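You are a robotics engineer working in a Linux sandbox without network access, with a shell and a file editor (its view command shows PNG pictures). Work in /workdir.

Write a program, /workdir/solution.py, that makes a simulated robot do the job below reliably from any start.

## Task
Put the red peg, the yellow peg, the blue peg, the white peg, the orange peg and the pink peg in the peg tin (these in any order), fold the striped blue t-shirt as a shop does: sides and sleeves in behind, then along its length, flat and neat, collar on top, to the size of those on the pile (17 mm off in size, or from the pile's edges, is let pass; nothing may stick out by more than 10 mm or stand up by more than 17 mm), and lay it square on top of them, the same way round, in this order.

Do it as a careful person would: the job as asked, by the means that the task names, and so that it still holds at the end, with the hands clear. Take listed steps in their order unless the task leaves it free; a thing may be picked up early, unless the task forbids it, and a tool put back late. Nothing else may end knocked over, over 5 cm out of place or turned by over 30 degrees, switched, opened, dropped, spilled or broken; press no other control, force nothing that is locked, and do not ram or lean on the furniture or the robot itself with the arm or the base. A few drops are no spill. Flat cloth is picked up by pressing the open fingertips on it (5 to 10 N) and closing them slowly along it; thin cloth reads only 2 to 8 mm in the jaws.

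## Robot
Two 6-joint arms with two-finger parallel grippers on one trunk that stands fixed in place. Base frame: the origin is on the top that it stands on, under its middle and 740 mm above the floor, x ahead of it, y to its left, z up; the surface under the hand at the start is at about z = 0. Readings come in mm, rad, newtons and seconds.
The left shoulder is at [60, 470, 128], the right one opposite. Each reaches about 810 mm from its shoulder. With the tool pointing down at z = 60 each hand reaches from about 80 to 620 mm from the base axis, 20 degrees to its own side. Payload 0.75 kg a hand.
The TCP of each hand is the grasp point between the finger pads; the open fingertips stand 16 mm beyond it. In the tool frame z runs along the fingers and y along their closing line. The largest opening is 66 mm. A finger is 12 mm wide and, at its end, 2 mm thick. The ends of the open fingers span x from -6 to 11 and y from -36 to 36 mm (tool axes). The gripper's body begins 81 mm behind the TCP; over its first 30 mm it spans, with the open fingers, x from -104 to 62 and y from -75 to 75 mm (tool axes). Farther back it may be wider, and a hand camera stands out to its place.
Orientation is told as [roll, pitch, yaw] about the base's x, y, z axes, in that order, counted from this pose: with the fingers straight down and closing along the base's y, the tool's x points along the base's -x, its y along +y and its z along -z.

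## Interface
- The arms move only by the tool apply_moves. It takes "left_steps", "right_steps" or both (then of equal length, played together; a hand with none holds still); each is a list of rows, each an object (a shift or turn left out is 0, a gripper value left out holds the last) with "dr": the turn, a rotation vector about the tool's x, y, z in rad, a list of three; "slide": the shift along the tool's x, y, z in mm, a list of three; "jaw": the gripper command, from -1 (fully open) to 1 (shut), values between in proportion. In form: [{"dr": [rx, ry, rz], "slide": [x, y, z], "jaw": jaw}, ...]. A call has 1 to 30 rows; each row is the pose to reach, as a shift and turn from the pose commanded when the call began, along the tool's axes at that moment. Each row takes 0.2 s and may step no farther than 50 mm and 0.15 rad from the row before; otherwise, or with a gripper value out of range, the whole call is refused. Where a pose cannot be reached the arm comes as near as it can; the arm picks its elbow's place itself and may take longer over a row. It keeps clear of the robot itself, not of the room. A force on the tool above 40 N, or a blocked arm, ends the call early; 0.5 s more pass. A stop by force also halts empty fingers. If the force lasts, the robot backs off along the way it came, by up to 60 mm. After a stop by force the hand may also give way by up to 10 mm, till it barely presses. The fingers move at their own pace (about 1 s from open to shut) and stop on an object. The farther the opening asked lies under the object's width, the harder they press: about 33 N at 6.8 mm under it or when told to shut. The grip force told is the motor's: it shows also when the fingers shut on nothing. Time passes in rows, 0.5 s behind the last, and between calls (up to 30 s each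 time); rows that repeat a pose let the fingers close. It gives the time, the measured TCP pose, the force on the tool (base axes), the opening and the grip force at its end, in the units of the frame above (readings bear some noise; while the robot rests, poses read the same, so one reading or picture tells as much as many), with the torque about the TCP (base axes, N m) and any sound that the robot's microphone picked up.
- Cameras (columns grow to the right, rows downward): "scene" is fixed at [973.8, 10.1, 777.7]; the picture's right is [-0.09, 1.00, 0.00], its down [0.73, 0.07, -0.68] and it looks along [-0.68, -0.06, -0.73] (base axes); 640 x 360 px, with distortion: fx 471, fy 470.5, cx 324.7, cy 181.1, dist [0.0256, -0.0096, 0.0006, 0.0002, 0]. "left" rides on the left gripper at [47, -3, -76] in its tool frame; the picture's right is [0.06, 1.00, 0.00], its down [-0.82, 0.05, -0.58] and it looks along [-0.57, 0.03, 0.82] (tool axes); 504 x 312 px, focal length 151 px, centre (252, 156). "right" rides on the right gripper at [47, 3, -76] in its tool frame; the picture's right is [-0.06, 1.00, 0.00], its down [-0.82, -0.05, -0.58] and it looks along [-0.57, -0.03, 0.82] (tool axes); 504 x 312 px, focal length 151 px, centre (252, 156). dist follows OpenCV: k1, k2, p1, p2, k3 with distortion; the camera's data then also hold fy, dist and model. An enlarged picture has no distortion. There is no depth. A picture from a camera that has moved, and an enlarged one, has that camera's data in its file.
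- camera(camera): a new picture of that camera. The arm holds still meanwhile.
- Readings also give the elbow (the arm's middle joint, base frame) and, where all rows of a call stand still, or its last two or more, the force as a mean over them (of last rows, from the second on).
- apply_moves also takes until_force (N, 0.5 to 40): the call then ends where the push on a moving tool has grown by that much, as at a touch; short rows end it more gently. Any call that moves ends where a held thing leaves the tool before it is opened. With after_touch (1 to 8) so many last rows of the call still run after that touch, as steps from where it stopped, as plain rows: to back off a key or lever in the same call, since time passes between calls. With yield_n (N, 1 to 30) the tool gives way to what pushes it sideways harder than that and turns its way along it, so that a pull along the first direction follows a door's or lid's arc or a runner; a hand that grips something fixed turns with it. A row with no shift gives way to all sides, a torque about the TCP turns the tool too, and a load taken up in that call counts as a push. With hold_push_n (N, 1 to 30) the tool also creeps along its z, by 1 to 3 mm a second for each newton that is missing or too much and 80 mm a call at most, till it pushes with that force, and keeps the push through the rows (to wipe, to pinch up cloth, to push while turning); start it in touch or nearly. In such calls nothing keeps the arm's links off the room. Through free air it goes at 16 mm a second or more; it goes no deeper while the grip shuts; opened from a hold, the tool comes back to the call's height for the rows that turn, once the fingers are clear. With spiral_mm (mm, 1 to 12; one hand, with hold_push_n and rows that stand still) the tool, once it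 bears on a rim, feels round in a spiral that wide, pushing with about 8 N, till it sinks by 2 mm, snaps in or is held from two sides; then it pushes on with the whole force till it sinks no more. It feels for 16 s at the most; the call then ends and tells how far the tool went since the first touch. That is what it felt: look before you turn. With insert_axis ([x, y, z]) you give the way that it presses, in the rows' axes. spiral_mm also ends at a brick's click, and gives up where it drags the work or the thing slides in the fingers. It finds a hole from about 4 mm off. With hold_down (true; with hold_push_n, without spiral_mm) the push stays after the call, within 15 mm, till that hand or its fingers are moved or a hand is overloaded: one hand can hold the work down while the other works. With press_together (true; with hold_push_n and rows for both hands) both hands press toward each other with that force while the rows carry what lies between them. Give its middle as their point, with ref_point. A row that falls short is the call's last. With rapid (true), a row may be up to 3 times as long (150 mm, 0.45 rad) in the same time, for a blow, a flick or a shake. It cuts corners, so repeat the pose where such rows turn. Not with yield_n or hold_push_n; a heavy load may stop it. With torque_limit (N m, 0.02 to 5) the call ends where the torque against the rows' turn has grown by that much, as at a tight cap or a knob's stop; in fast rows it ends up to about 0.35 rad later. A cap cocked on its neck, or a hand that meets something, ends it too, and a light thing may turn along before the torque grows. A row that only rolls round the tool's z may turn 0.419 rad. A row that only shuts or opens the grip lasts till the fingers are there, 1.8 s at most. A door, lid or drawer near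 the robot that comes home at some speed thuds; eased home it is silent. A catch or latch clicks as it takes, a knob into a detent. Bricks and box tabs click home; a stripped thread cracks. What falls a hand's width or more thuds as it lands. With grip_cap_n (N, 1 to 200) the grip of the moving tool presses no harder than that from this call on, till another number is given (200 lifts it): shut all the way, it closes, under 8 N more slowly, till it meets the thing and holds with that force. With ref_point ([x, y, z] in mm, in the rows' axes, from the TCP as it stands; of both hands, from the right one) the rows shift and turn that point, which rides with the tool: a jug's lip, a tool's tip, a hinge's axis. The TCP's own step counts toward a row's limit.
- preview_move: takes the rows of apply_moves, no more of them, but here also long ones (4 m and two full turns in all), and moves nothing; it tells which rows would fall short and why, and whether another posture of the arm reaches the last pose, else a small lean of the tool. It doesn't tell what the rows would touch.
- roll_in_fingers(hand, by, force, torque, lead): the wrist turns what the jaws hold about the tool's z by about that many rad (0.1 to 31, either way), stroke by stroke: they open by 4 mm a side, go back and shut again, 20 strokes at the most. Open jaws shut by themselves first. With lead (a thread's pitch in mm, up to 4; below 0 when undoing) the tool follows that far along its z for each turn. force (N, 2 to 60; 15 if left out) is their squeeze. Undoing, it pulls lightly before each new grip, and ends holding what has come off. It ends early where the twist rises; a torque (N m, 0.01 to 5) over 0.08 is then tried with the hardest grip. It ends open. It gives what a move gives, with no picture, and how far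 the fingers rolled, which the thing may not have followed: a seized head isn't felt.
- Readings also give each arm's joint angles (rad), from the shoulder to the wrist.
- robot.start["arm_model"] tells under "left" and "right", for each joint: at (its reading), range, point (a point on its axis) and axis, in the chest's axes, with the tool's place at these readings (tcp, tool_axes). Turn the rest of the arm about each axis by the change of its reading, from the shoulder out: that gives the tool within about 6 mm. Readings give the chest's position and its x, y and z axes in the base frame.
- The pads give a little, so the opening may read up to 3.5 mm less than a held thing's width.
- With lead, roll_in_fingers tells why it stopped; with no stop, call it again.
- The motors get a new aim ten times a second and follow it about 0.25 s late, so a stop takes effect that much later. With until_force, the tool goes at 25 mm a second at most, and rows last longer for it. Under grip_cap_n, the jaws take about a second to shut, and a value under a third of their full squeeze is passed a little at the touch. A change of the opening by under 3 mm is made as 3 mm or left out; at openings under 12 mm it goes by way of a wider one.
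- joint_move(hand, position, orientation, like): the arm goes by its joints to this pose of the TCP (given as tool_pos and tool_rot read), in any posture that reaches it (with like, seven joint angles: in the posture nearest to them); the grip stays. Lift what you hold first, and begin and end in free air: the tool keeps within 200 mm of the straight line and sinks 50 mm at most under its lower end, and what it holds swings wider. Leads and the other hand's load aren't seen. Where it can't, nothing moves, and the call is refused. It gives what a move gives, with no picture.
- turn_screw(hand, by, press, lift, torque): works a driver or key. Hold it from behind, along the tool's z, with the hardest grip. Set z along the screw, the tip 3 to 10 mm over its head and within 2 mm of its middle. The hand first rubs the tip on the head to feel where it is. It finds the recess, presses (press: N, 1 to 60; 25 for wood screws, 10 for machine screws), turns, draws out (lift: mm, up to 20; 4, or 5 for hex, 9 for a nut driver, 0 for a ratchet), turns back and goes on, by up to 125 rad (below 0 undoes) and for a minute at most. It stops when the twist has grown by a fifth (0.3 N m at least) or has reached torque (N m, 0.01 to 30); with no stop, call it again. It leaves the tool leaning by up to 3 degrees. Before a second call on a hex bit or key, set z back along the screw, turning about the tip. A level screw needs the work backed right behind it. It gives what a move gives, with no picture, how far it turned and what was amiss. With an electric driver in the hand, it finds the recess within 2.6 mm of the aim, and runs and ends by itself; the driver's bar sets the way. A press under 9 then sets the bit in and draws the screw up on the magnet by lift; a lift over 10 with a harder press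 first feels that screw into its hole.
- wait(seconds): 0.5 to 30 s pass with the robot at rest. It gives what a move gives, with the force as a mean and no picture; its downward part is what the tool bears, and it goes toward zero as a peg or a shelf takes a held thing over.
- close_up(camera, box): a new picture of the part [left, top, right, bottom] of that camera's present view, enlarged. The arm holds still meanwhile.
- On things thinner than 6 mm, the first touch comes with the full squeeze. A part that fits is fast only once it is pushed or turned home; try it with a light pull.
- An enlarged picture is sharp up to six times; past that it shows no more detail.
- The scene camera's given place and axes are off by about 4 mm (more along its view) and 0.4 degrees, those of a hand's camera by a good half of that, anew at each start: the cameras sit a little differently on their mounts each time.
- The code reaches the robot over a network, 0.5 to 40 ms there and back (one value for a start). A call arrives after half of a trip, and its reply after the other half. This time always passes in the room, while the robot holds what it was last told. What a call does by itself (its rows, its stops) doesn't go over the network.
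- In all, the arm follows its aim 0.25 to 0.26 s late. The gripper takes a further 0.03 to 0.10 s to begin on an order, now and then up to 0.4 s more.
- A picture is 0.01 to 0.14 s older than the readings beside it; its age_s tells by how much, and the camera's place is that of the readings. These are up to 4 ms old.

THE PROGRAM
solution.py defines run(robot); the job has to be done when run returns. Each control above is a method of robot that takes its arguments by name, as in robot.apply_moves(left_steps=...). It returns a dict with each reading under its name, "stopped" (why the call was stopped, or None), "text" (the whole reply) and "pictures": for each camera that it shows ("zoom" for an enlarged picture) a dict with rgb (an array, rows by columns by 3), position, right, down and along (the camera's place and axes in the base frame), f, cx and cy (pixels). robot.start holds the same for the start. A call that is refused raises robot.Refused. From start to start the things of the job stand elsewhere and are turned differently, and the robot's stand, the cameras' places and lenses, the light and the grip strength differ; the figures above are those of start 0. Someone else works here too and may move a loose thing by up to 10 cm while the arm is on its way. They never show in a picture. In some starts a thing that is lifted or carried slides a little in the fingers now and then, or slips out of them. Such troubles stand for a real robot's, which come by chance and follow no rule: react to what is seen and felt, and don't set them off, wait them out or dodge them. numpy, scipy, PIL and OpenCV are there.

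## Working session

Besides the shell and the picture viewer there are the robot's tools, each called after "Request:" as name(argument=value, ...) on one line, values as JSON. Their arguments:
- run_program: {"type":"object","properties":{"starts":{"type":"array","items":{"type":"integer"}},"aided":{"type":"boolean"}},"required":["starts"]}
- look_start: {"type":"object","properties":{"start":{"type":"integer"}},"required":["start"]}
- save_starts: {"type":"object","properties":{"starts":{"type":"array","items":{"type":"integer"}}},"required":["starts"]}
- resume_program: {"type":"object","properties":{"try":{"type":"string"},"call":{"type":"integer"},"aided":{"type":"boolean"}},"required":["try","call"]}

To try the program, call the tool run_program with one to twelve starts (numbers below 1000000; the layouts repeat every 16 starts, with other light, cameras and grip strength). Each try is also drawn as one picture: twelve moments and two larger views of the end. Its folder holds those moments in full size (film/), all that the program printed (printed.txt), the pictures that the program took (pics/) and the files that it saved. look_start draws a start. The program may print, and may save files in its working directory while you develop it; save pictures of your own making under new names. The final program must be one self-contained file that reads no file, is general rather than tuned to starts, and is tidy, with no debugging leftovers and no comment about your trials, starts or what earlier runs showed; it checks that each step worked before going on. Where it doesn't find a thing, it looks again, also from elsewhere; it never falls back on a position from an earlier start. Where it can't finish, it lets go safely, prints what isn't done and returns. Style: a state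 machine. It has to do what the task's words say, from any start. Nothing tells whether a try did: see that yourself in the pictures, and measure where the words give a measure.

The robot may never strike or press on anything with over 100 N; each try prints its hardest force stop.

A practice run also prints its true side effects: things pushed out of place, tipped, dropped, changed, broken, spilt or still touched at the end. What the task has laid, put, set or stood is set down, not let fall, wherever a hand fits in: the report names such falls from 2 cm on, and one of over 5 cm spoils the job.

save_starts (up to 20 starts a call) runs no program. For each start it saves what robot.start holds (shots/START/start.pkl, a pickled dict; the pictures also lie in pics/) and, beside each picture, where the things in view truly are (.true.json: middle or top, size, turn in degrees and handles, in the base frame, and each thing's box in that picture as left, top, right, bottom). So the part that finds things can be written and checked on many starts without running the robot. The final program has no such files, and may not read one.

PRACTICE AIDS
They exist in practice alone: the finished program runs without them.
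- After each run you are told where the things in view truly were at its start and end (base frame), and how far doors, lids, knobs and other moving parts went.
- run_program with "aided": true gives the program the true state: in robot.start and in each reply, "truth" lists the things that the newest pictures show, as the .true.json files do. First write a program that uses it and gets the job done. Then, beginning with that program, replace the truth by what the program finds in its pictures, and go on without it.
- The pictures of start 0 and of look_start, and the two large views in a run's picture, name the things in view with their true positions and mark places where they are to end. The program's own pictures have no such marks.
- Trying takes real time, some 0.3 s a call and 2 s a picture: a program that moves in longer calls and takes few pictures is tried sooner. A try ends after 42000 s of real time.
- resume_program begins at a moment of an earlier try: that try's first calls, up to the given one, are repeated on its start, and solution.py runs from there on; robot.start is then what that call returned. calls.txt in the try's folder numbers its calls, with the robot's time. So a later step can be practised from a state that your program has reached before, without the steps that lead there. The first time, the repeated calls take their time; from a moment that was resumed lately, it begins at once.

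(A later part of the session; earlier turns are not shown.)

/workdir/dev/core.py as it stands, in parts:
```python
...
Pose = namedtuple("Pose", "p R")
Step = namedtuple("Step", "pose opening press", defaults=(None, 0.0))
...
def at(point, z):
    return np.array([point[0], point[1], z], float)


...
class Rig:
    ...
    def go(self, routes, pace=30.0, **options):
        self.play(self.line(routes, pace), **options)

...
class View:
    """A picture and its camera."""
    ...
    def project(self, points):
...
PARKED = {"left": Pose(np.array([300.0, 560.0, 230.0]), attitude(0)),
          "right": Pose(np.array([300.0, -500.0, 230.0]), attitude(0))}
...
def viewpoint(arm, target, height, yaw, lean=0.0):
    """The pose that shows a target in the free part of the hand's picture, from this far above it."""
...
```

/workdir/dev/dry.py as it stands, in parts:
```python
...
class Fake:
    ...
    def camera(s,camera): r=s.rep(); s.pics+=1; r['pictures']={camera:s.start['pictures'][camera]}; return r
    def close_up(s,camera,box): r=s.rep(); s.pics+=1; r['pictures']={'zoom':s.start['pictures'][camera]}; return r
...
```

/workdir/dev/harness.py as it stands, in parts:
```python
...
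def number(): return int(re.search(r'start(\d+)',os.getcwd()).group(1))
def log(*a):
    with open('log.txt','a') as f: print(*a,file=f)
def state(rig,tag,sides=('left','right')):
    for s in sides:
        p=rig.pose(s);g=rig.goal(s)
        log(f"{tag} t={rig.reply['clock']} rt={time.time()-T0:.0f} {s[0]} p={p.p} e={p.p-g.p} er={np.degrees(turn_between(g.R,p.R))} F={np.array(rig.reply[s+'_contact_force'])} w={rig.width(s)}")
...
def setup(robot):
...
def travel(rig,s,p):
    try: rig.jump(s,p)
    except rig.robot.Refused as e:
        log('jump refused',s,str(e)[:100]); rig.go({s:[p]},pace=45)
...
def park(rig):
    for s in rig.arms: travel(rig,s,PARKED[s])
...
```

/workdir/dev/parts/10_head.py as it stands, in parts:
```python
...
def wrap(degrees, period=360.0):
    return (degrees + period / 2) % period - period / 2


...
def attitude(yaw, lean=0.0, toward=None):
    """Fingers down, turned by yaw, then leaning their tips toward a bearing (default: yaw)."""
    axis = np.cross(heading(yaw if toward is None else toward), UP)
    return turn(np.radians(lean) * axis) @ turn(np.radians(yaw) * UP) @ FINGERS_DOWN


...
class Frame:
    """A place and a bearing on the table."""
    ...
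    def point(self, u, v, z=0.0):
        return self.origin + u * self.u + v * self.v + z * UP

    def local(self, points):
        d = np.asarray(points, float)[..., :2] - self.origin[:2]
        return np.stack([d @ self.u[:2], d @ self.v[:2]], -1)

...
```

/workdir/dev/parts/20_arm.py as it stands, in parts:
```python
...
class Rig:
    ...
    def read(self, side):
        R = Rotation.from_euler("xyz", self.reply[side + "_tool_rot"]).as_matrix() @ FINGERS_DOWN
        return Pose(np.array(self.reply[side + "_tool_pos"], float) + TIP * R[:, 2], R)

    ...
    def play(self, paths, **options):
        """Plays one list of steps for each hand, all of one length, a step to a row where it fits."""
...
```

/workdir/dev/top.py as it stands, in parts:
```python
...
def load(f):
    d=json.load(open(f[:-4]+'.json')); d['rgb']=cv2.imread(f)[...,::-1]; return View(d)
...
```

View /workdir/dev/m.png

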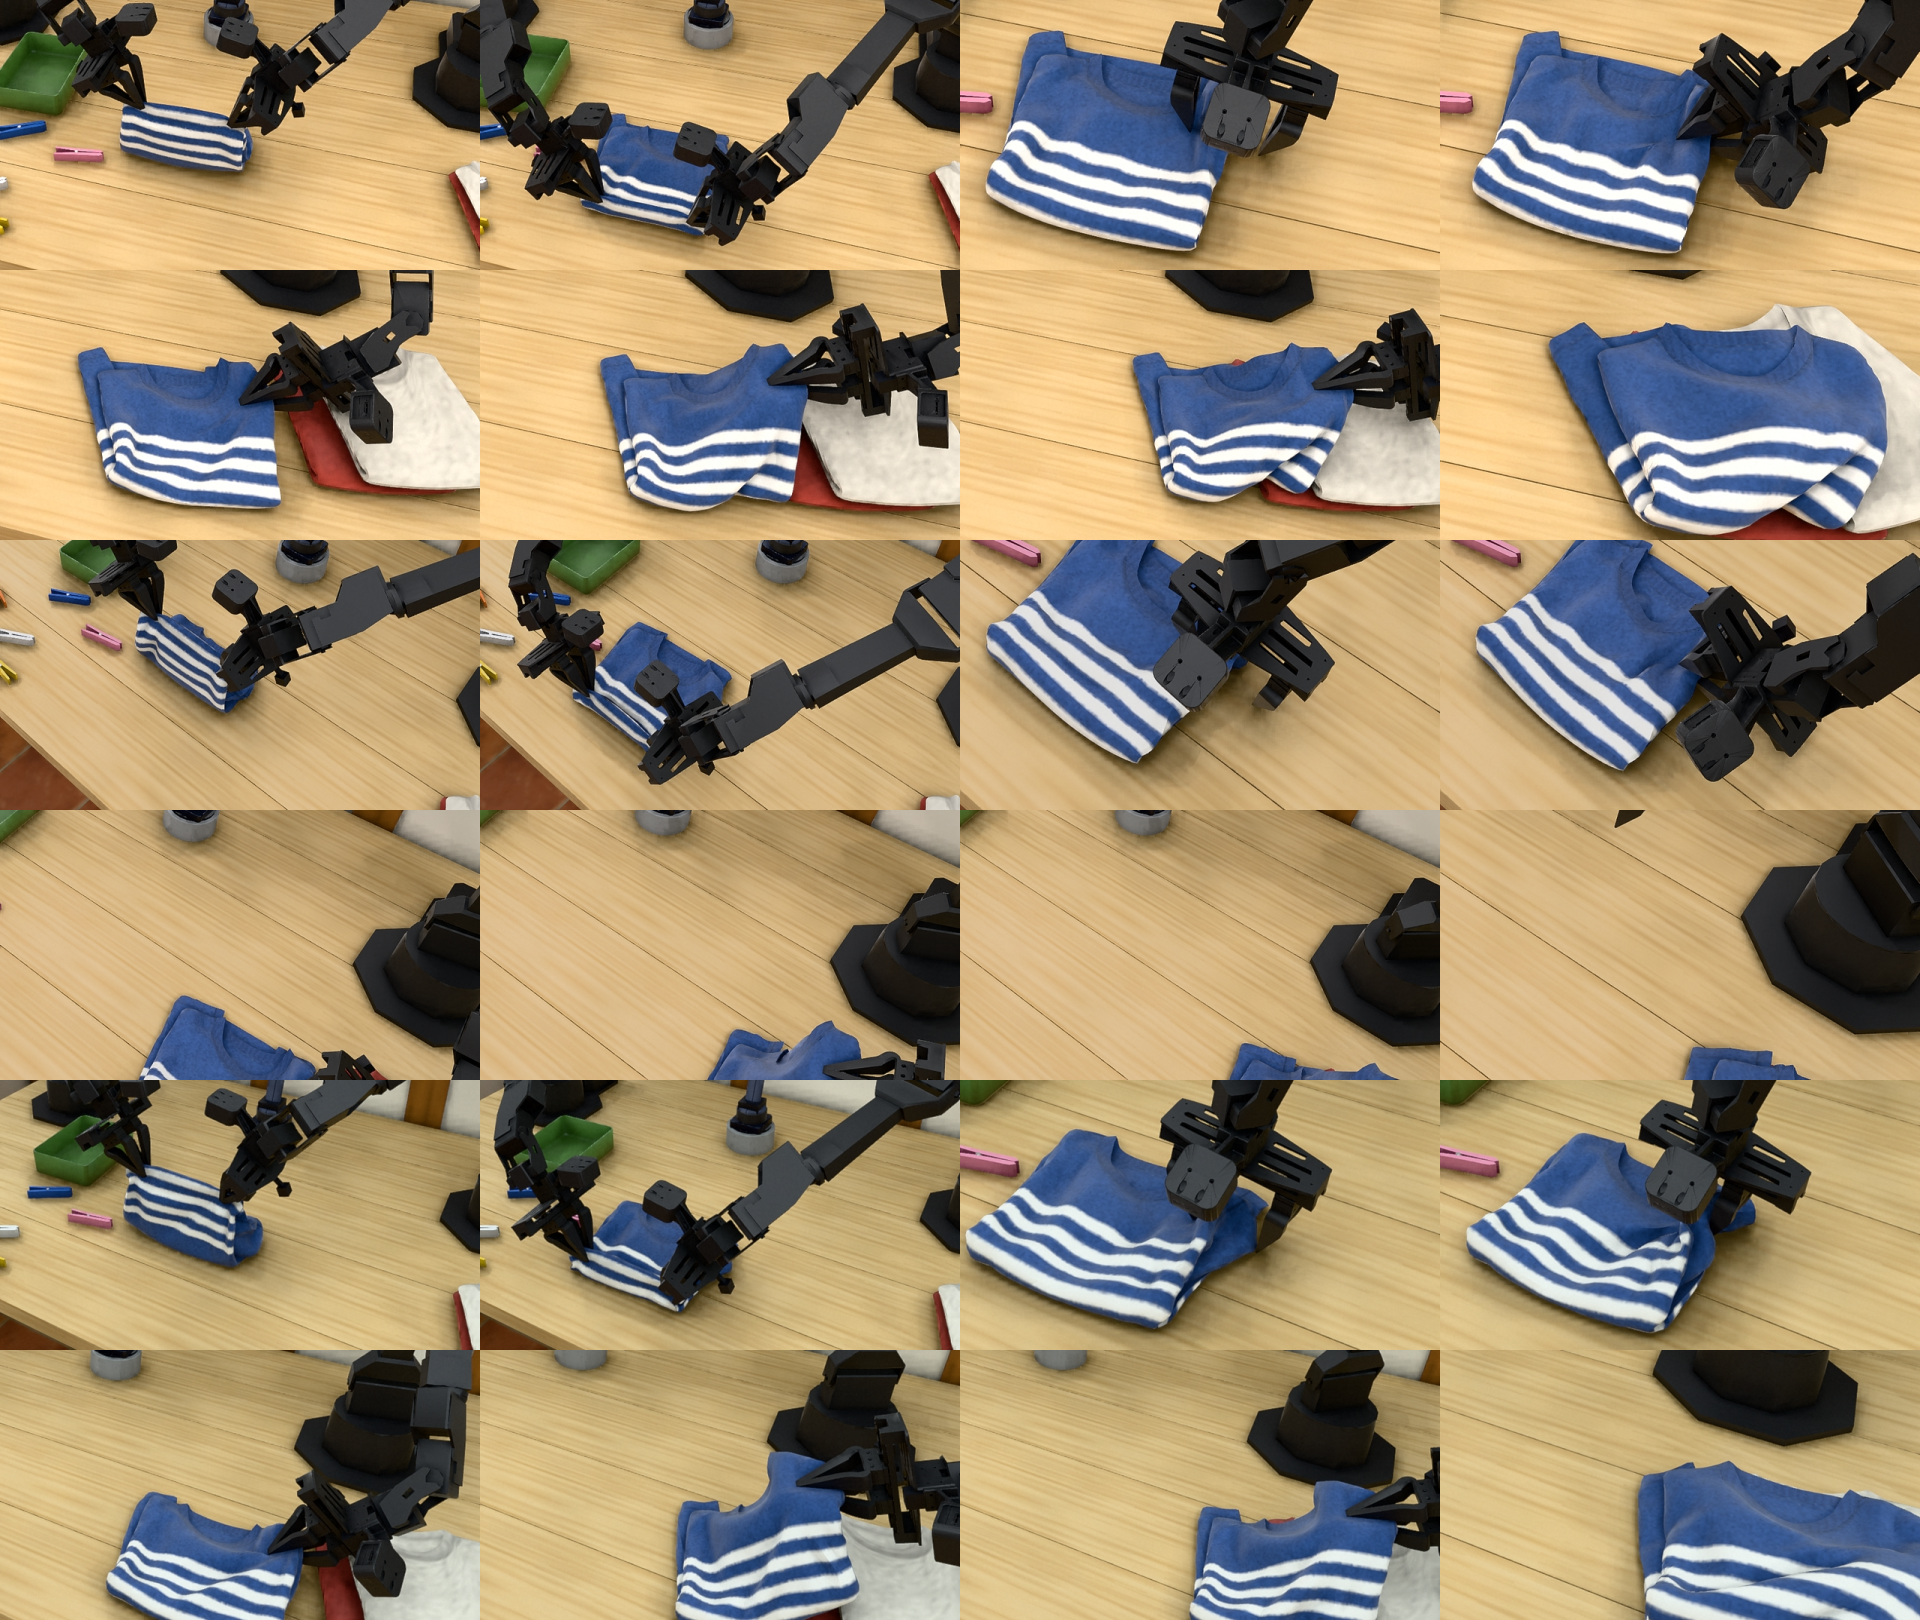

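```bash
cd /workdir/dev; python3 top.py 390 60 160 150 14 1.3 010_start12:5 010_start28:5 010_start44:5 010_start60:5; cp m.png m0.png; python3 top.py 350 50 250 130 8 0.9 011_start12:0 011_start28:0 011_start44:0 011_start60:0 011_start76:0 011_start92:0; python3 -c "
import cv2,numpy as np
a=cv2.imread('m0.png');b=cv2.imread('m.png');w=max(a.shape[1],b.shape[1])
p=lambda i:np.pad(i,((0,0),(0,w-i.shape[1]),(0,0)))
cv2.imwrite('m.png',np.vstack([p(a),p(b)]))"; grep -E "shut|  T|top|laid" ../runs/010_start12/log.txt | cut -c1-200 | head -20
```

```text
shut t=12.1 rt=175 r p=[161.9  18.8   2.2] e=[-1.4  0.9 -0.8] er=[ 0.2 -0.  -0.2] F=[-1.2 -2.5 11. ] w=7.5
shut t=12.1 rt=175 l p=[543.5  20.2   7.6] e=[-0.8 -1.6  4.6] er=[ 0.1 -1.  -0.9] F=[ 3.4 -6.  12.8] w=3.5
laid t=21.2 rt=558 l p=[546.5 -45.3  13.8] e=[-0.5 -0.1  1.8] er=[-0.4  0.3 -0.1] F=[ 1.7 -2.9  4.2] w=3.0
laid t=21.2 rt=558 r p=[164.1 -49.7  10.9] e=[ 2.1 -0.5 -1.1] er=[-0.4 -0.3 -0.1] F=[ 2.1 12.6 -2.4] w=3.5
  T  top 22.0 open 0.56 own [[584, -40, 2], [578, 34, 1], [240, -28, 1], [241, 71, 7]] neck [153.0, 12.0, 2.0] 
shut t=38.0 rt=806 r p=[346.6 -33.8   7.3] e=[-2.3  1.4  1.3] er=[0.4 0.2 0. ] F=[-0.6 -0.4 11.9] w=7.5
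shut t=38.0 rt=806 l p=[346.3  90.8   8. ] e=[-1.2 -2.   2. ] er=[-0.6  0.1 -0.2] F=[ 1.5 -0.2 12.5] w=5.2
  T  top 24.0 open 0.5 own [[563, -37, 2], [560, 39, 1], [257, -25, 1], [261, 73, 6]] neck [172.0, 18.0, 2.0] 
top t=41.0 rt=902 l p=[259.4  94.3 235.3] e=[1.9 0.4 0.3] er=[-0.2  0.1 -0. ] F=[ 0.4 -1.  -5.9] w=5.2
top t=41.0 rt=902 r p=[259.1 -36.9 233.4] e=[ 0.3  1.3 -1.6] er=[-0.1 -0.   0.2] F=[ 0.5  0.5 -6.9] w=6.8
  T  top 249.0 open 0.11 own [[233, -67, 11], [245, 68, 13], [270, 5, 117], [244, 30, 107]] neck [212.0, 21.0, 58.0] 
  T  top 130.0 open 0.19 own [[259, -89, 12], [266, 68, 10], [370, 2, 6], [350, 30, 5]] neck [277.0, 17.0, 8.0] 
laid t=45.2 rt=1077 l p=[491.3  94.7  26.7] e=[-1.2 -1.6  1.7] er=[-0.4  0.  -0.3] F=[-11.1   5.6   1.3] w=5.2
laid t=45.2 rt=1077 r p=[491.1 -33.9  27.1] e=[-2.7  1.8  2.1] er=[ 0.3 -0.   0.4] F=[-12.4  -7.9   0.4] w=6.8
  T  top 41.0 open 0.29 own [[288, -81, 14], [292, 69, 13], [394, 0, 5], [380, 31, 14]] neck [318.0, 18.0, 6.0] 
  T  top 39.0 open 0.31 own [[288, -82, 14], [292, 69, 12], [394, 0, 5], [381, 31, 15]] neck [321.0, 18.0, 6.0] 
  T  top 38.0 open 0.31 own [[288, -82, 14], [292, 69, 13], [394, 1, 5], [381, 31, 14]] neck [321.0, 18.0, 6.0] 
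shut t=60.3 rt=1335 l p=[385.3  95.3   3.5] e=[ 0.8  5.  -3.3] er=[0.2 0.9 0.5] F=[-1.   1.9  8.5] w=6.2
  T  top 38.0 open 0.3 own [[284, -66, 13], [301, 82, 12], [393, 9, 5], [383, 40, 15]] neck [322.0, 31.0, 6.0] 
  T  top 64.0 open 0.31 own [[326, 212, 13], [316, 363, 10], [417, 311, 5], [399, 341, 14]] neck [344.0, 326.0, 8.0] 
```

View /workdir/dev/m.png

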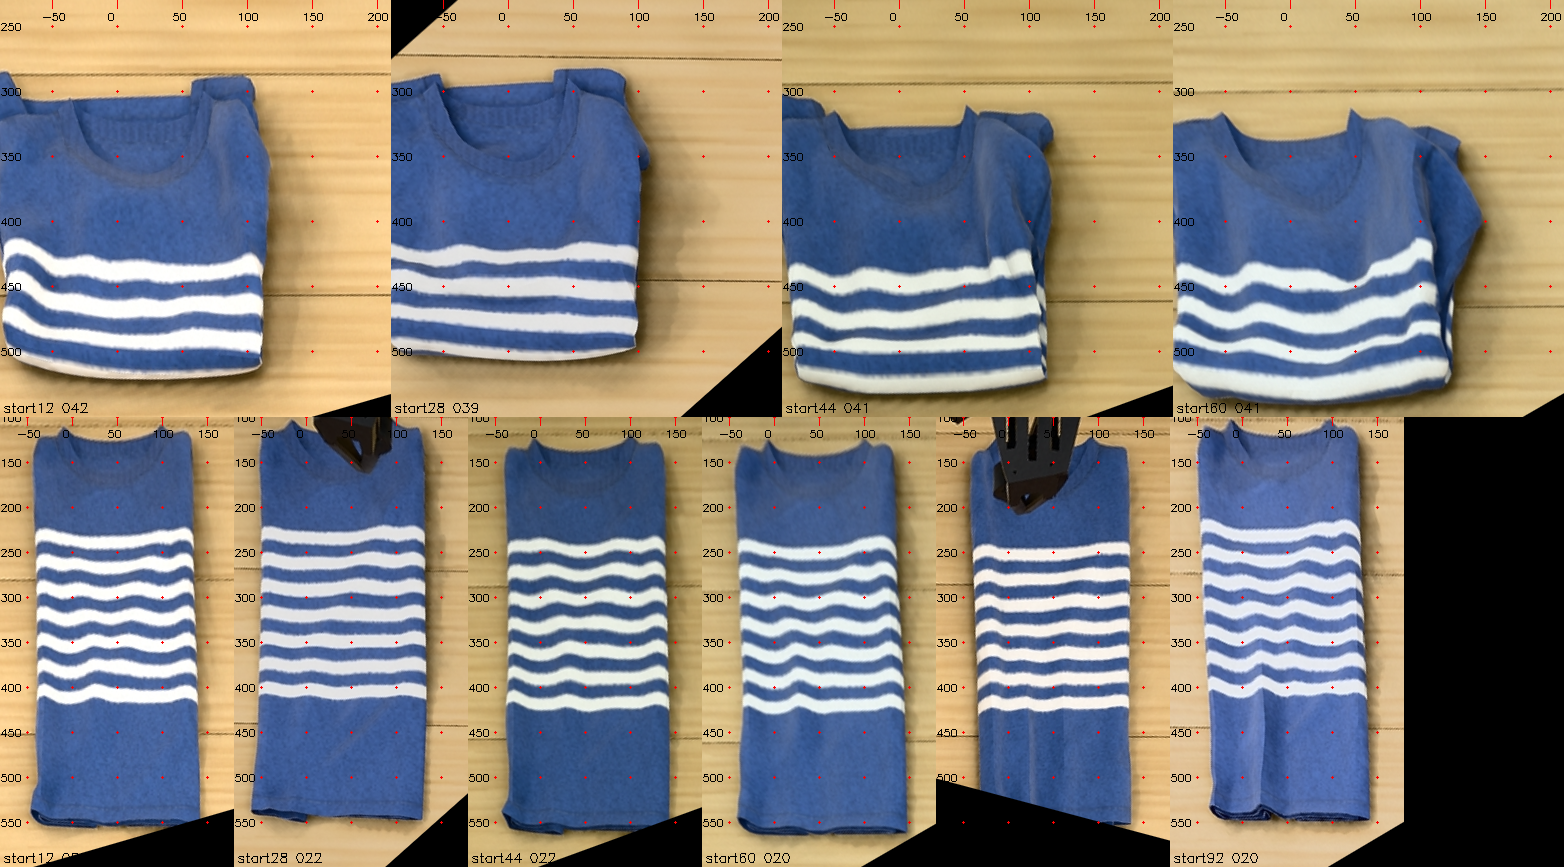

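```bash
cd /workdir; cat >> dev/harness.py <<'E'
def things(rig,*cams):
    out={}
    for c in cams:
        for t in rig.robot.camera(camera=c)['truth']: out[t['name']]=t
    return out
def shot(rig,side,pose,name):
    travel(rig,side,pose); r=rig.robot.camera(camera=side); v=rig.arms[side].camera(rig.read(side),View(r['pictures'][side]))
    pickle.dump((v,r.get('truth')),open(name+'.shot','wb')); return v,{t['name']:t for t in r.get('truth') or []}
E
python3 - <<'E'
import json,glob
t=json.load(open(glob.glob('/workdir/shots/0/pics/*scene.true.json')[0]))
t=t if isinstance(t,list) else next(v for v in t.values() if isinstance(v,list))
for x in t: print(x)
E
cat > solution.py <<'E'
import sys; sys.path.insert(0,'/workdir/dev')
from harness import *
def push(rig,a,b,side,c,lean=48,z=10.5):
    L='left'; dy=wrap(b.yaw-a.yaw); F=lambda t:Frame(a.origin+t*(b.origin-a.origin),a.yaw+t*dy)
    du,dv=F(.5).local(b.origin)-F(.5).local(a.origin); off=-94.5*du/abs(dv)-side*c*c*np.radians(dy)/abs(dv); log('off',round(off),round(du),round(dv),round(dy)); off=np.clip(off,-66,66)
    P=lambda f,back,z:Pose(f.point(off,side*(98+back),z),attitude(f.yaw-side*90,lean))
    travel(rig,L,P(a,35,110)); rig.go({L:[Step(P(a,35,z+3),66),P(a,12,z)]},pace=25)
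    n=int(np.linalg.norm(b.origin-a.origin)/20)+1
    rig.play({L:[Step(P(F(t),0,z)) for t in np.linspace(0,1,n+1)]}); state(rig,'pushed',[L])
    rig.go({L:[P(b,25,z+5),P(b,40,110)]},pace=30)
@guarded
def run(robot):
    rig,shirt=setup(robot); A=rig.arms; n=number()
    T={t['name']:t for t in robot.start['truth']}; oc=np.array(T['striped blue t-shirt']['own_corners'],float)
    off=at(shirt.origin-(oc[0]+oc[1])/2,0); log('offset',off); pickle.dump((shirt,off,rig.arms),open('shirt.pkl','wb'))
    park(rig); v=View(rig.cam)
    q=v.project(np.array([[x,y,0] for x in(110,690) for y in(-450,20)],float)); box=np.r_[np.maximum(q.min(0),0),np.minimum(q.max(0),(640,360))]
    r=robot.close_up(camera='scene',box=[int(b) for b in box]); pickle.dump((View(r['pictures']['zoom']),r['truth']),open('zoom.shot','wb'))
    for i,(t,h,yaw) in enumerate((((490,-300,0),400,90),((490,-110,0),400,90),((270,-230,0),400,90),((480,-220,0),430,0))):
        shot(rig,'right',viewpoint(A['right'],np.array(t,float),h,yaw),f'pegs{i}')
    travel(rig,'right',PARKED['right']); S={}
    for i,(t,h,yaw) in enumerate((((380,560,40),460,-90),((380,560,40),460,0))):
        S.update(shot(rig,'left',viewpoint(A['left'],np.array(t,float),h,yaw),f'find{i}')[1])
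    def frame(t): return Frame(t['centre']+off,wrap(t['yaw']-90,180))
    def see(f,name,yaw=-90):
        S=shot(rig,'left',viewpoint(A['left'],f.point(0,0,40),340,f.yaw+yaw),name)[1]
        c,r=S['folded cream t-shirt'],S.get('folded red t-shirt'); log(name,'cream',c['centre'],c['yaw'],'red',r and (r['centre'],r['yaw']),'err',f.local(frame(c).origin),round(wrap(frame(c).yaw-f.yaw,180),1)); return frame(c)
    home=frame(S['folded cream t-shirt']); see(home,'home'); see(home,'home0',0)
    # the open shirt is in the way of the real place, so push outward and back
    c=(90,140)[n%2]; away=Frame(home.point(*((30,170),(-20,170),(0,170))[n%3])[:2]+[20,0],home.yaw+(15,-15)[n//2%2])
    push(rig,home,away,-1,c); now=see(away,'away'); push(rig,now,home,1,c); see(home,'back')
E
sed -n 1,3p shots/0/pics/*scene.true.json | cut -c1-200 >/dev/null; python3 dev/dry.py 12
```

```text
{'name': 'peg', 'centre': [577.0, -238.0, 8.0], 'size': [80.0, 18.0, 17.0], 'yaw': -145.0, 'tilt': 0, 'foot_top_z': [0.0, 17.0], 'box': [193, 278, 217, 321]}
{'name': 'tin', 'top': [216.0, -165.0, 4.0], 'size': [124.0, 164.0], 'yaw': 92.0}
{'name': 'peg', 'centre': [515.0, -13.0, 8.0], 'size': [80.0, 18.0, 17.0], 'yaw': -68.0, 'tilt': 0, 'foot_top_z': [0.0, 17.0], 'box': [310, 267, 353, 288]}
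{'name': 'peg', 'centre': [398.0, -289.0, 8.0], 'size': [80.0, 18.0, 17.0], 'yaw': 73.0, 'tilt': 0, 'foot_top_z': [0.0, 17.0], 'box': [183, 207, 220, 227]}
{'name': 'peg', 'centre': [399.0, -114.0, 8.0], 'size': [80.0, 18.0, 17.0], 'yaw': 79.0, 'tilt': 0, 'foot_top_z': [0.0, 17.0], 'box': [266, 215, 305, 233]}
{'name': 'peg', 'centre': [506.0, -268.0, 8.0], 'size': [80.0, 18.0, 17.0], 'yaw': -100.0, 'tilt': 0, 'foot_top_z': [0.0, 17.0], 'box': [177, 254, 219, 274]}
{'name': 'peg', 'centre': [341.0, -158.0, 8.0], 'size': [80.0, 18.0, 17.0], 'yaw': 75.0, 'tilt': 0, 'foot_top_z': [0.0, 17.0], 'box': [251, 192, 287, 210]}
{'name': 'striped blue t-shirt', 'centre': [334.0, 200.0, 2.0], 'corners': [[565.0, 33.0, 2.0], [566.0, 366.0, 2.0], [219.0, 452.0, 3.0], [219.0, -52.0, 3.0]], 'top_z': 8.0, 'own_corners': [[565.0, 33.0, 2.0], [566.0, 366.0, 2.0], [219.0, 452.0, 3.0], [219.0, -52.0, 3.0]], 'lies_open': 1.0, 'neck': [131.0, 200.0, 2.0], 'box': [321, 141, 556, 325]}
{'name': 'peg tin', 'centre': [216.0, -165.0, 25.0], 'size': [130.0, 170.0, 50.0], 'yaw': 92.0, 'tilt': 0, 'foot_top_z': [0.0, 50.0], 'box': [240, 122, 306, 190]}
EXC ValueError('cannot convert float NaN to integer')
12 ok 26 calls 32 s 10 pics /tmp/tmp5vfqgfr0_start12/workdir/solution.py:5: RuntimeWarning: invalid value encountered in scalar divide
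  du,dv=F(.5).local(b.origin)-F(.5).local(a.origin); off=-94.5*du/abs(dv)-side*c*c*np.radians(dy)/abs(dv); log('off',round(off),round(du),round(dv),round(dy)); off=np.clip(off,-66,66)
```

```bash
cd /workdir; sed -i 's/((30,170),(-20,170),(0,170))/((30,140),(-20,140),(0,140))/' solution.py; rm dev/cache/7.pkl
```

```text
(no output)
```

Request:
run_program(starts=[0,1,2,3,4,5,6,7], aided=true)

```text
start 0: the program ran to its end; ended at 72 s after 63 calls; force stops 0; side effects: none; picture: runs/012_start0/film.png
truly, at the start (base frame, mm): peg middle [577.0, -238.0, 8.0], turned -145.0 degrees; tin top [216.0, -165.0, 4.0], turned 92.0 degrees; peg middle [515.0, -13.0, 8.0], turned -68.0 degrees; peg middle [398.0, -289.0, 8.0], turned 73.0 degrees; peg middle [399.0, -114.0, 8.0], turned 79.0 degrees; peg middle [506.0, -268.0, 8.0], turned -100.0 degrees; peg middle [341.0, -158.0, 8.0], turned 75.0 degrees; striped blue t-shirt middle [334.0, 200.0, 2.0], its own corners (two of the hem, then the upper outer ends) [[565.0, 33.0, 2.0], [566.0, 366.0, 2.0], [219.0, 452.0, 3.0], [219.0, -52.0, 3.0]], the middle of its top edge [131.0, 200.0, 2.0], 100% lying open; peg tin middle [216.0, -165.0, 25.0], turned 92.0 degrees
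truly, at the end (base frame, mm): peg middle [577.0, -238.0, 8.0], turned -145.0 degrees; tin top [216.0, -165.0, 4.0], turned 92.0 degrees; peg middle [515.0, -13.0, 8.0], turned -68.0 degrees; peg middle [398.0, -289.0, 8.0], turned 73.0 degrees; peg middle [399.0, -114.0, 8.0], turned 79.0 degrees; peg middle [506.0, -268.0, 8.0], turned -100.0 degrees; peg middle [341.0, -158.0, 8.0], turned 75.0 degrees; striped blue t-shirt middle [334.0, 200.0, 2.0], its own corners (two of the hem, then the upper outer ends) [[565.0, 33.0, 2.0], [566.0, 366.0, 2.0], [219.0, 452.0, 3.0], [219.0, -52.0, 3.0]], the middle of its top edge [131.0, 200.0, 2.0], 100% lying open; folded cream t-shirt middle [421.0, 596.0, 31.0], turned 86.0 degrees; folded red t-shirt middle [413.0, 598.0, 10.0], turned 84.0 degrees; peg tin middle [216.0, -165.0, 25.0], turned 92.0 degrees

start 1: the program ran to its end; ended at 71 s after 63 calls; force stops 0; side effects: none; picture: runs/012_start1/film.png
truly, at the start (base frame, mm): peg middle [572.0, -274.0, 8.0], turned -136.0 degrees; tin top [210.0, -227.0, 4.0], turned 117.0 degrees; peg middle [491.0, -62.0, 8.0], turned -113.0 degrees; peg middle [496.0, -305.0, 8.0], turned 96.0 degrees; peg middle [402.0, -191.0, 8.0], turned 99.0 degrees; peg middle [364.0, -312.0, 8.0], turned -119.0 degrees; peg middle [467.0, -206.0, 8.0], turned 84.0 degrees; striped blue t-shirt middle [313.0, 146.0, 2.0], its own corners (two of the hem, then the upper outer ends) [[542.0, -24.0, 2.0], [547.0, 309.0, 2.0], [202.0, 400.0, 3.0], [195.0, -105.0, 3.0]], the middle of its top edge [110.0, 149.0, 2.0], 100% lying open; peg tin middle [210.0, -227.0, 25.0], turned 117.0 degrees
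truly, at the end (base frame, mm): peg middle [572.0, -274.0, 8.0], turned -136.0 degrees; tin top [210.0, -227.0, 4.0], turned 117.0 degrees; peg middle [491.0, -62.0, 8.0], turned -113.0 degrees; peg middle [496.0, -305.0, 8.0], turned 96.0 degrees; peg middle [402.0, -191.0, 8.0], turned 99.0 degrees; peg middle [364.0, -312.0, 8.0], turned -119.0 degrees; peg middle [467.0, -206.0, 8.0], turned 84.0 degrees; striped blue t-shirt middle [313.0, 146.0, 2.0], its own corners (two of the hem, then the upper outer ends) [[542.0, -24.0, 2.0], [547.0, 309.0, 2.0], [202.0, 400.0, 3.0], [195.0, -105.0, 3.0]], the middle of its top edge [110.0, 149.0, 2.0], 100% lying open; folded cream t-shirt middle [310.0, 596.0, 31.0], turned 124.0 degrees; peg tin middle [210.0, -227.0, 25.0], turned 117.0 degrees

start 2: the program ran to its end; ended at 69 s after 62 calls; force stops 0; side effects: none; picture: runs/012_start2/film.png
truly, at the start (base frame, mm): peg middle [560.0, -265.0, 8.0], turned 81.0 degrees; tin top [279.0, -174.0, 4.0], turned 126.0 degrees; peg middle [465.0, -18.0, 8.0], turned -86.0 degrees; peg middle [567.0, -147.0, 8.0], turned 63.0 degrees; peg middle [502.0, -179.0, 8.0], turned 75.0 degrees; peg middle [431.0, -256.0, 8.0], turned -88.0 degrees; peg middle [439.0, -115.0, 8.0], turned 91.0 degrees; striped blue t-shirt middle [334.0, 200.0, 2.0], its own corners (two of the hem, then the upper outer ends) [[565.0, 33.0, 2.0], [566.0, 366.0, 2.0], [219.0, 452.0, 3.0], [219.0, -52.0, 3.0]], the middle of its top edge [131.0, 200.0, 2.0], 100% lying open; peg tin middle [279.0, -174.0, 25.0], turned 126.0 degrees
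truly, at the end (base frame, mm): peg middle [560.0, -265.0, 8.0], turned 81.0 degrees; tin top [279.0, -174.0, 4.0], turned 126.0 degrees; peg middle [465.0, -18.0, 8.0], turned -86.0 degrees; peg middle [567.0, -147.0, 8.0], turned 63.0 degrees; peg middle [502.0, -179.0, 8.0], turned 75.0 degrees; peg middle [431.0, -256.0, 8.0], turned -88.0 degrees; peg middle [439.0, -115.0, 8.0], turned 91.0 degrees; striped blue t-shirt middle [334.0, 200.0, 2.0], its own corners (two of the hem, then the upper outer ends) [[565.0, 33.0, 2.0], [566.0, 366.0, 2.0], [219.0, 452.0, 3.0], [219.0, -52.0, 3.0]], the middle of its top edge [131.0, 200.0, 2.0], 100% lying open; folded cream t-shirt middle [393.0, 605.0, 31.0], turned 113.0 degrees; folded red t-shirt middle [385.0, 597.0, 10.0], turned 110.0 degrees; peg tin middle [279.0, -174.0, 25.0], turned 126.0 degrees

start 3: the program ran to its end; ended at 68 s after 63 calls; force stops 0; side effects: none; picture: runs/012_start3/film.png
truly, at the start (base frame, mm): peg middle [566.0, -247.0, 8.0], turned -76.0 degrees; tin top [292.0, -224.0, 4.0], turned 122.0 degrees; peg middle [570.0, -87.0, 8.0], turned -101.0 degrees; peg middle [511.0, -267.0, 8.0], turned 86.0 degrees; peg middle [516.0, -79.0, 8.0], turned 103.0 degrees; peg middle [426.0, -243.0, 8.0], turned -91.0 degrees; peg middle [427.0, -23.0, 8.0], turned 80.0 degrees; striped blue t-shirt middle [334.0, 200.0, 2.0], its own corners (two of the hem, then the upper outer ends) [[565.0, 33.0, 2.0], [566.0, 366.0, 2.0], [219.0, 452.0, 3.0], [219.0, -52.0, 3.0]], the middle of its top edge [131.0, 200.0, 2.0], 100% lying open; peg tin middle [292.0, -224.0, 25.0], turned 122.0 degrees
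truly, at the end (base frame, mm): peg middle [566.0, -247.0, 8.0], turned -76.0 degrees; tin top [292.0, -224.0, 4.0], turned 122.0 degrees; peg middle [570.0, -87.0, 8.0], turned -101.0 degrees; peg middle [511.0, -267.0, 8.0], turned 86.0 degrees; peg middle [516.0, -79.0, 8.0], turned 103.0 degrees; peg middle [426.0, -243.0, 8.0], turned -91.0 degrees; peg middle [427.0, -23.0, 8.0], turned 80.0 degrees; striped blue t-shirt middle [334.0, 200.0, 2.0], its own corners (two of the hem, then the upper outer ends) [[565.0, 33.0, 2.0], [566.0, 366.0, 2.0], [219.0, 452.0, 3.0], [219.0, -52.0, 3.0]], the middle of its top edge [131.0, 200.0, 2.0], 100% lying open; folded cream t-shirt middle [383.0, 634.0, 31.0], turned 126.0 degrees; folded red t-shirt middle [377.0, 630.0, 10.0], turned 123.0 degrees; peg tin middle [292.0, -224.0, 25.0], turned 122.0 degrees

start 4: the program ran to its end; ended at 70 s after 62 calls; force stops 0; side effects: none; picture: runs/012_start4/film.png
truly, at the start (base frame, mm): peg middle [558.0, -262.0, 8.0], turned 71.0 degrees; tin top [201.0, -198.0, 4.0], turned 83.0 degrees; peg middle [564.0, -126.0, 8.0], turned -116.0 degrees; peg middle [385.0, -116.0, 8.0], turned 99.0 degrees; peg middle [525.0, -28.0, 8.0], turned 93.0 degrees; peg middle [412.0, -292.0, 8.0], turned -109.0 degrees; peg middle [460.0, -41.0, 8.0], turned 93.0 degrees; striped blue t-shirt middle [334.0, 200.0, 2.0], its own corners (two of the hem, then the upper outer ends) [[565.0, 33.0, 2.0], [566.0, 366.0, 2.0], [219.0, 452.0, 3.0], [219.0, -52.0, 3.0]], the middle of its top edge [131.0, 200.0, 2.0], 100% lying open; peg tin middle [201.0, -198.0, 25.0], turned 83.0 degrees
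truly, at the end (base frame, mm): peg middle [558.0, -262.0, 8.0], turned 71.0 degrees; tin top [201.0, -198.0, 4.0], turned 83.0 degrees; peg middle [564.0, -126.0, 8.0], turned -116.0 degrees; peg middle [385.0, -116.0, 8.0], turned 99.0 degrees; peg middle [525.0, -28.0, 8.0], turned 93.0 degrees; peg middle [412.0, -292.0, 8.0], turned -109.0 degrees; peg middle [460.0, -41.0, 8.0], turned 93.0 degrees; striped blue t-shirt middle [334.0, 200.0, 2.0], its own corners (two of the hem, then the upper outer ends) [[565.0, 33.0, 2.0], [566.0, 366.0, 2.0], [219.0, 452.0, 3.0], [219.0, -52.0, 3.0]], the middle of its top edge [131.0, 200.0, 2.0], 100% lying open; folded cream t-shirt middle [365.0, 627.0, 31.0], turned 104.0 degrees; folded red t-shirt middle [355.0, 615.0, 10.0], turned 102.0 degrees; peg tin middle [201.0, -198.0, 25.0], turned 83.0 degrees

start 5: the program ran to its end; ended at 70 s after 63 calls; force stops 0; side effects: none; picture: runs/012_start5/film.png
truly, at the start (base frame, mm): peg middle [620.0, -318.0, 8.0], turned 88.0 degrees; tin top [282.0, -254.0, 4.0], turned 125.0 degrees; peg middle [591.0, -67.0, 8.0], turned -79.0 degrees; peg middle [612.0, -221.0, 8.0], turned 79.0 degrees; peg middle [546.0, -176.0, 8.0], turned 90.0 degrees; peg middle [430.0, -209.0, 8.0], turned -89.0 degrees; peg middle [462.0, -67.0, 8.0], turned 143.0 degrees; striped blue t-shirt middle [384.0, 150.0, 2.0], its own corners (two of the hem, then the upper outer ends) [[615.0, -17.0, 2.0], [616.0, 316.0, 2.0], [269.0, 402.0, 3.0], [269.0, -102.0, 3.0]], the middle of its top edge [181.0, 150.0, 2.0], 100% lying open; peg tin middle [282.0, -254.0, 25.0], turned 125.0 degrees
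truly, at the end (base frame, mm): peg middle [620.0, -318.0, 8.0], turned 88.0 degrees; tin top [282.0, -254.0, 4.0], turned 125.0 degrees; peg middle [591.0, -67.0, 8.0], turned -79.0 degrees; peg middle [612.0, -221.0, 8.0], turned 79.0 degrees; peg middle [546.0, -176.0, 8.0], turned 90.0 degrees; peg middle [430.0, -209.0, 8.0], turned -89.0 degrees; peg middle [462.0, -67.0, 8.0], turned 143.0 degrees; striped blue t-shirt middle [384.0, 150.0, 2.0], its own corners (two of the hem, then the upper outer ends) [[615.0, -17.0, 2.0], [616.0, 316.0, 2.0], [269.0, 402.0, 3.0], [269.0, -102.0, 3.0]], the middle of its top edge [181.0, 150.0, 2.0], 100% lying open; folded cream t-shirt middle [360.0, 583.0, 31.0], turned 67.0 degrees; folded red t-shirt middle [351.0, 580.0, 10.0], turned 65.0 degrees; peg tin middle [282.0, -254.0, 25.0], turned 125.0 degrees

start 6: the program ran to its end; ended at 71 s after 60 calls; force stops 0; side effects: wl pile was pushed out of place; wl pile is still touched; picture: runs/012_start6/film.png
truly, at the start (base frame, mm): peg middle [584.0, -322.0, 8.0], turned 90.0 degrees; tin top [319.0, -237.0, 4.0], turned 55.0 degrees; peg middle [568.0, -114.0, 8.0], turned -102.0 degrees; peg middle [532.0, -327.0, 8.0], turned 81.0 degrees; peg middle [515.0, -145.0, 8.0], turned 99.0 degrees; peg middle [479.0, -284.0, 8.0], turned -86.0 degrees; peg middle [383.0, -66.0, 8.0], turned 110.0 degrees; striped blue t-shirt middle [338.0, 144.0, 2.0], its own corners (two of the hem, then the upper outer ends) [[566.0, -27.0, 2.0], [573.0, 306.0, 2.0], [228.0, 398.0, 3.0], [218.0, -106.0, 3.0]], the middle of its top edge [135.0, 148.0, 2.0], 100% lying open; peg tin middle [319.0, -237.0, 25.0], turned 55.0 degrees
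truly, at the end (base frame, mm): peg middle [584.0, -322.0, 8.0], turned 90.0 degrees; tin top [319.0, -237.0, 4.0], turned 55.0 degrees; peg middle [568.0, -114.0, 8.0], turned -102.0 degrees; peg middle [532.0, -327.0, 8.0], turned 81.0 degrees; peg middle [515.0, -145.0, 8.0], turned 99.0 degrees; peg middle [479.0, -284.0, 8.0], turned -86.0 degrees; peg middle [383.0, -66.0, 8.0], turned 110.0 degrees; striped blue t-shirt middle [338.0, 144.0, 2.0], its own corners (two of the hem, then the upper outer ends) [[566.0, -27.0, 2.0], [573.0, 306.0, 2.0], [228.0, 398.0, 3.0], [218.0, -106.0, 3.0]], the middle of its top edge [135.0, 148.0, 2.0], 100% lying open; folded red t-shirt middle [439.0, 633.0, 10.0], turned 70.0 degrees; folded cream t-shirt middle [447.0, 621.0, 31.0], turned 76.0 degrees; peg tin middle [319.0, -237.0, 25.0], turned 55.0 degrees
EXC Trouble('a hand fell short of its goal: clock: 71.2\nleft_tool_pos: [495.4, 728.8, 26.2]\nleft_tool_rot: [0.228, -0.527, -2.143]\nleft_contact_force: [10.0, 7.0, 4.6]\nleft_ft_torque: [0.05, -0.17, 0.

start 7: the program ran to its end; ended at 69 s after 63 calls; force stops 0; side effects: none; picture: runs/012_start7/film.png
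truly, at the start (base frame, mm): peg middle [627.0, -329.0, 8.0], turned 77.0 degrees; tin top [334.0, -294.0, 4.0], turned 100.0 degrees; peg middle [604.0, -167.0, 8.0], turned -83.0 degrees; peg middle [576.0, -376.0, 8.0], turned 84.0 degrees; peg middle [456.0, -167.0, 8.0], turned 93.0 degrees; peg middle [525.0, -332.0, 8.0], turned 97.0 degrees; peg middle [512.0, -174.0, 8.0], turned 109.0 degrees; striped blue t-shirt middle [384.0, 100.0, 2.0], its own corners (two of the hem, then the upper outer ends) [[615.0, -67.0, 2.0], [616.0, 266.0, 2.0], [269.0, 352.0, 3.0], [269.0, -152.0, 3.0]], the middle of its top edge [181.0, 100.0, 2.0], 100% lying open; peg tin middle [334.0, -294.0, 25.0], turned 100.0 degrees
truly, at the end (base frame, mm): peg middle [627.0, -329.0, 8.0], turned 77.0 degrees; tin top [334.0, -294.0, 4.0], turned 100.0 degrees; peg middle [604.0, -167.0, 8.0], turned -83.0 degrees; peg middle [576.0, -376.0, 8.0], turned 84.0 degrees; peg middle [456.0, -167.0, 8.0], turned 93.0 degrees; peg middle [525.0, -332.0, 8.0], turned 97.0 degrees; peg middle [512.0, -174.0, 8.0], turned 109.0 degrees; striped blue t-shirt middle [384.0, 100.0, 2.0], its own corners (two of the hem, then the upper outer ends) [[615.0, -67.0, 2.0], [616.0, 266.0, 2.0], [269.0, 352.0, 3.0], [269.0, -152.0, 3.0]], the middle of its top edge [181.0, 100.0, 2.0], 100% lying open; folded cream t-shirt middle [480.0, 484.0, 31.0], turned 101.0 degrees; folded red t-shirt middle [469.0, 471.0, 10.0], turned 98.0 degrees; peg tin middle [334.0, -294.0, 25.0], turned 100.0 degrees
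```

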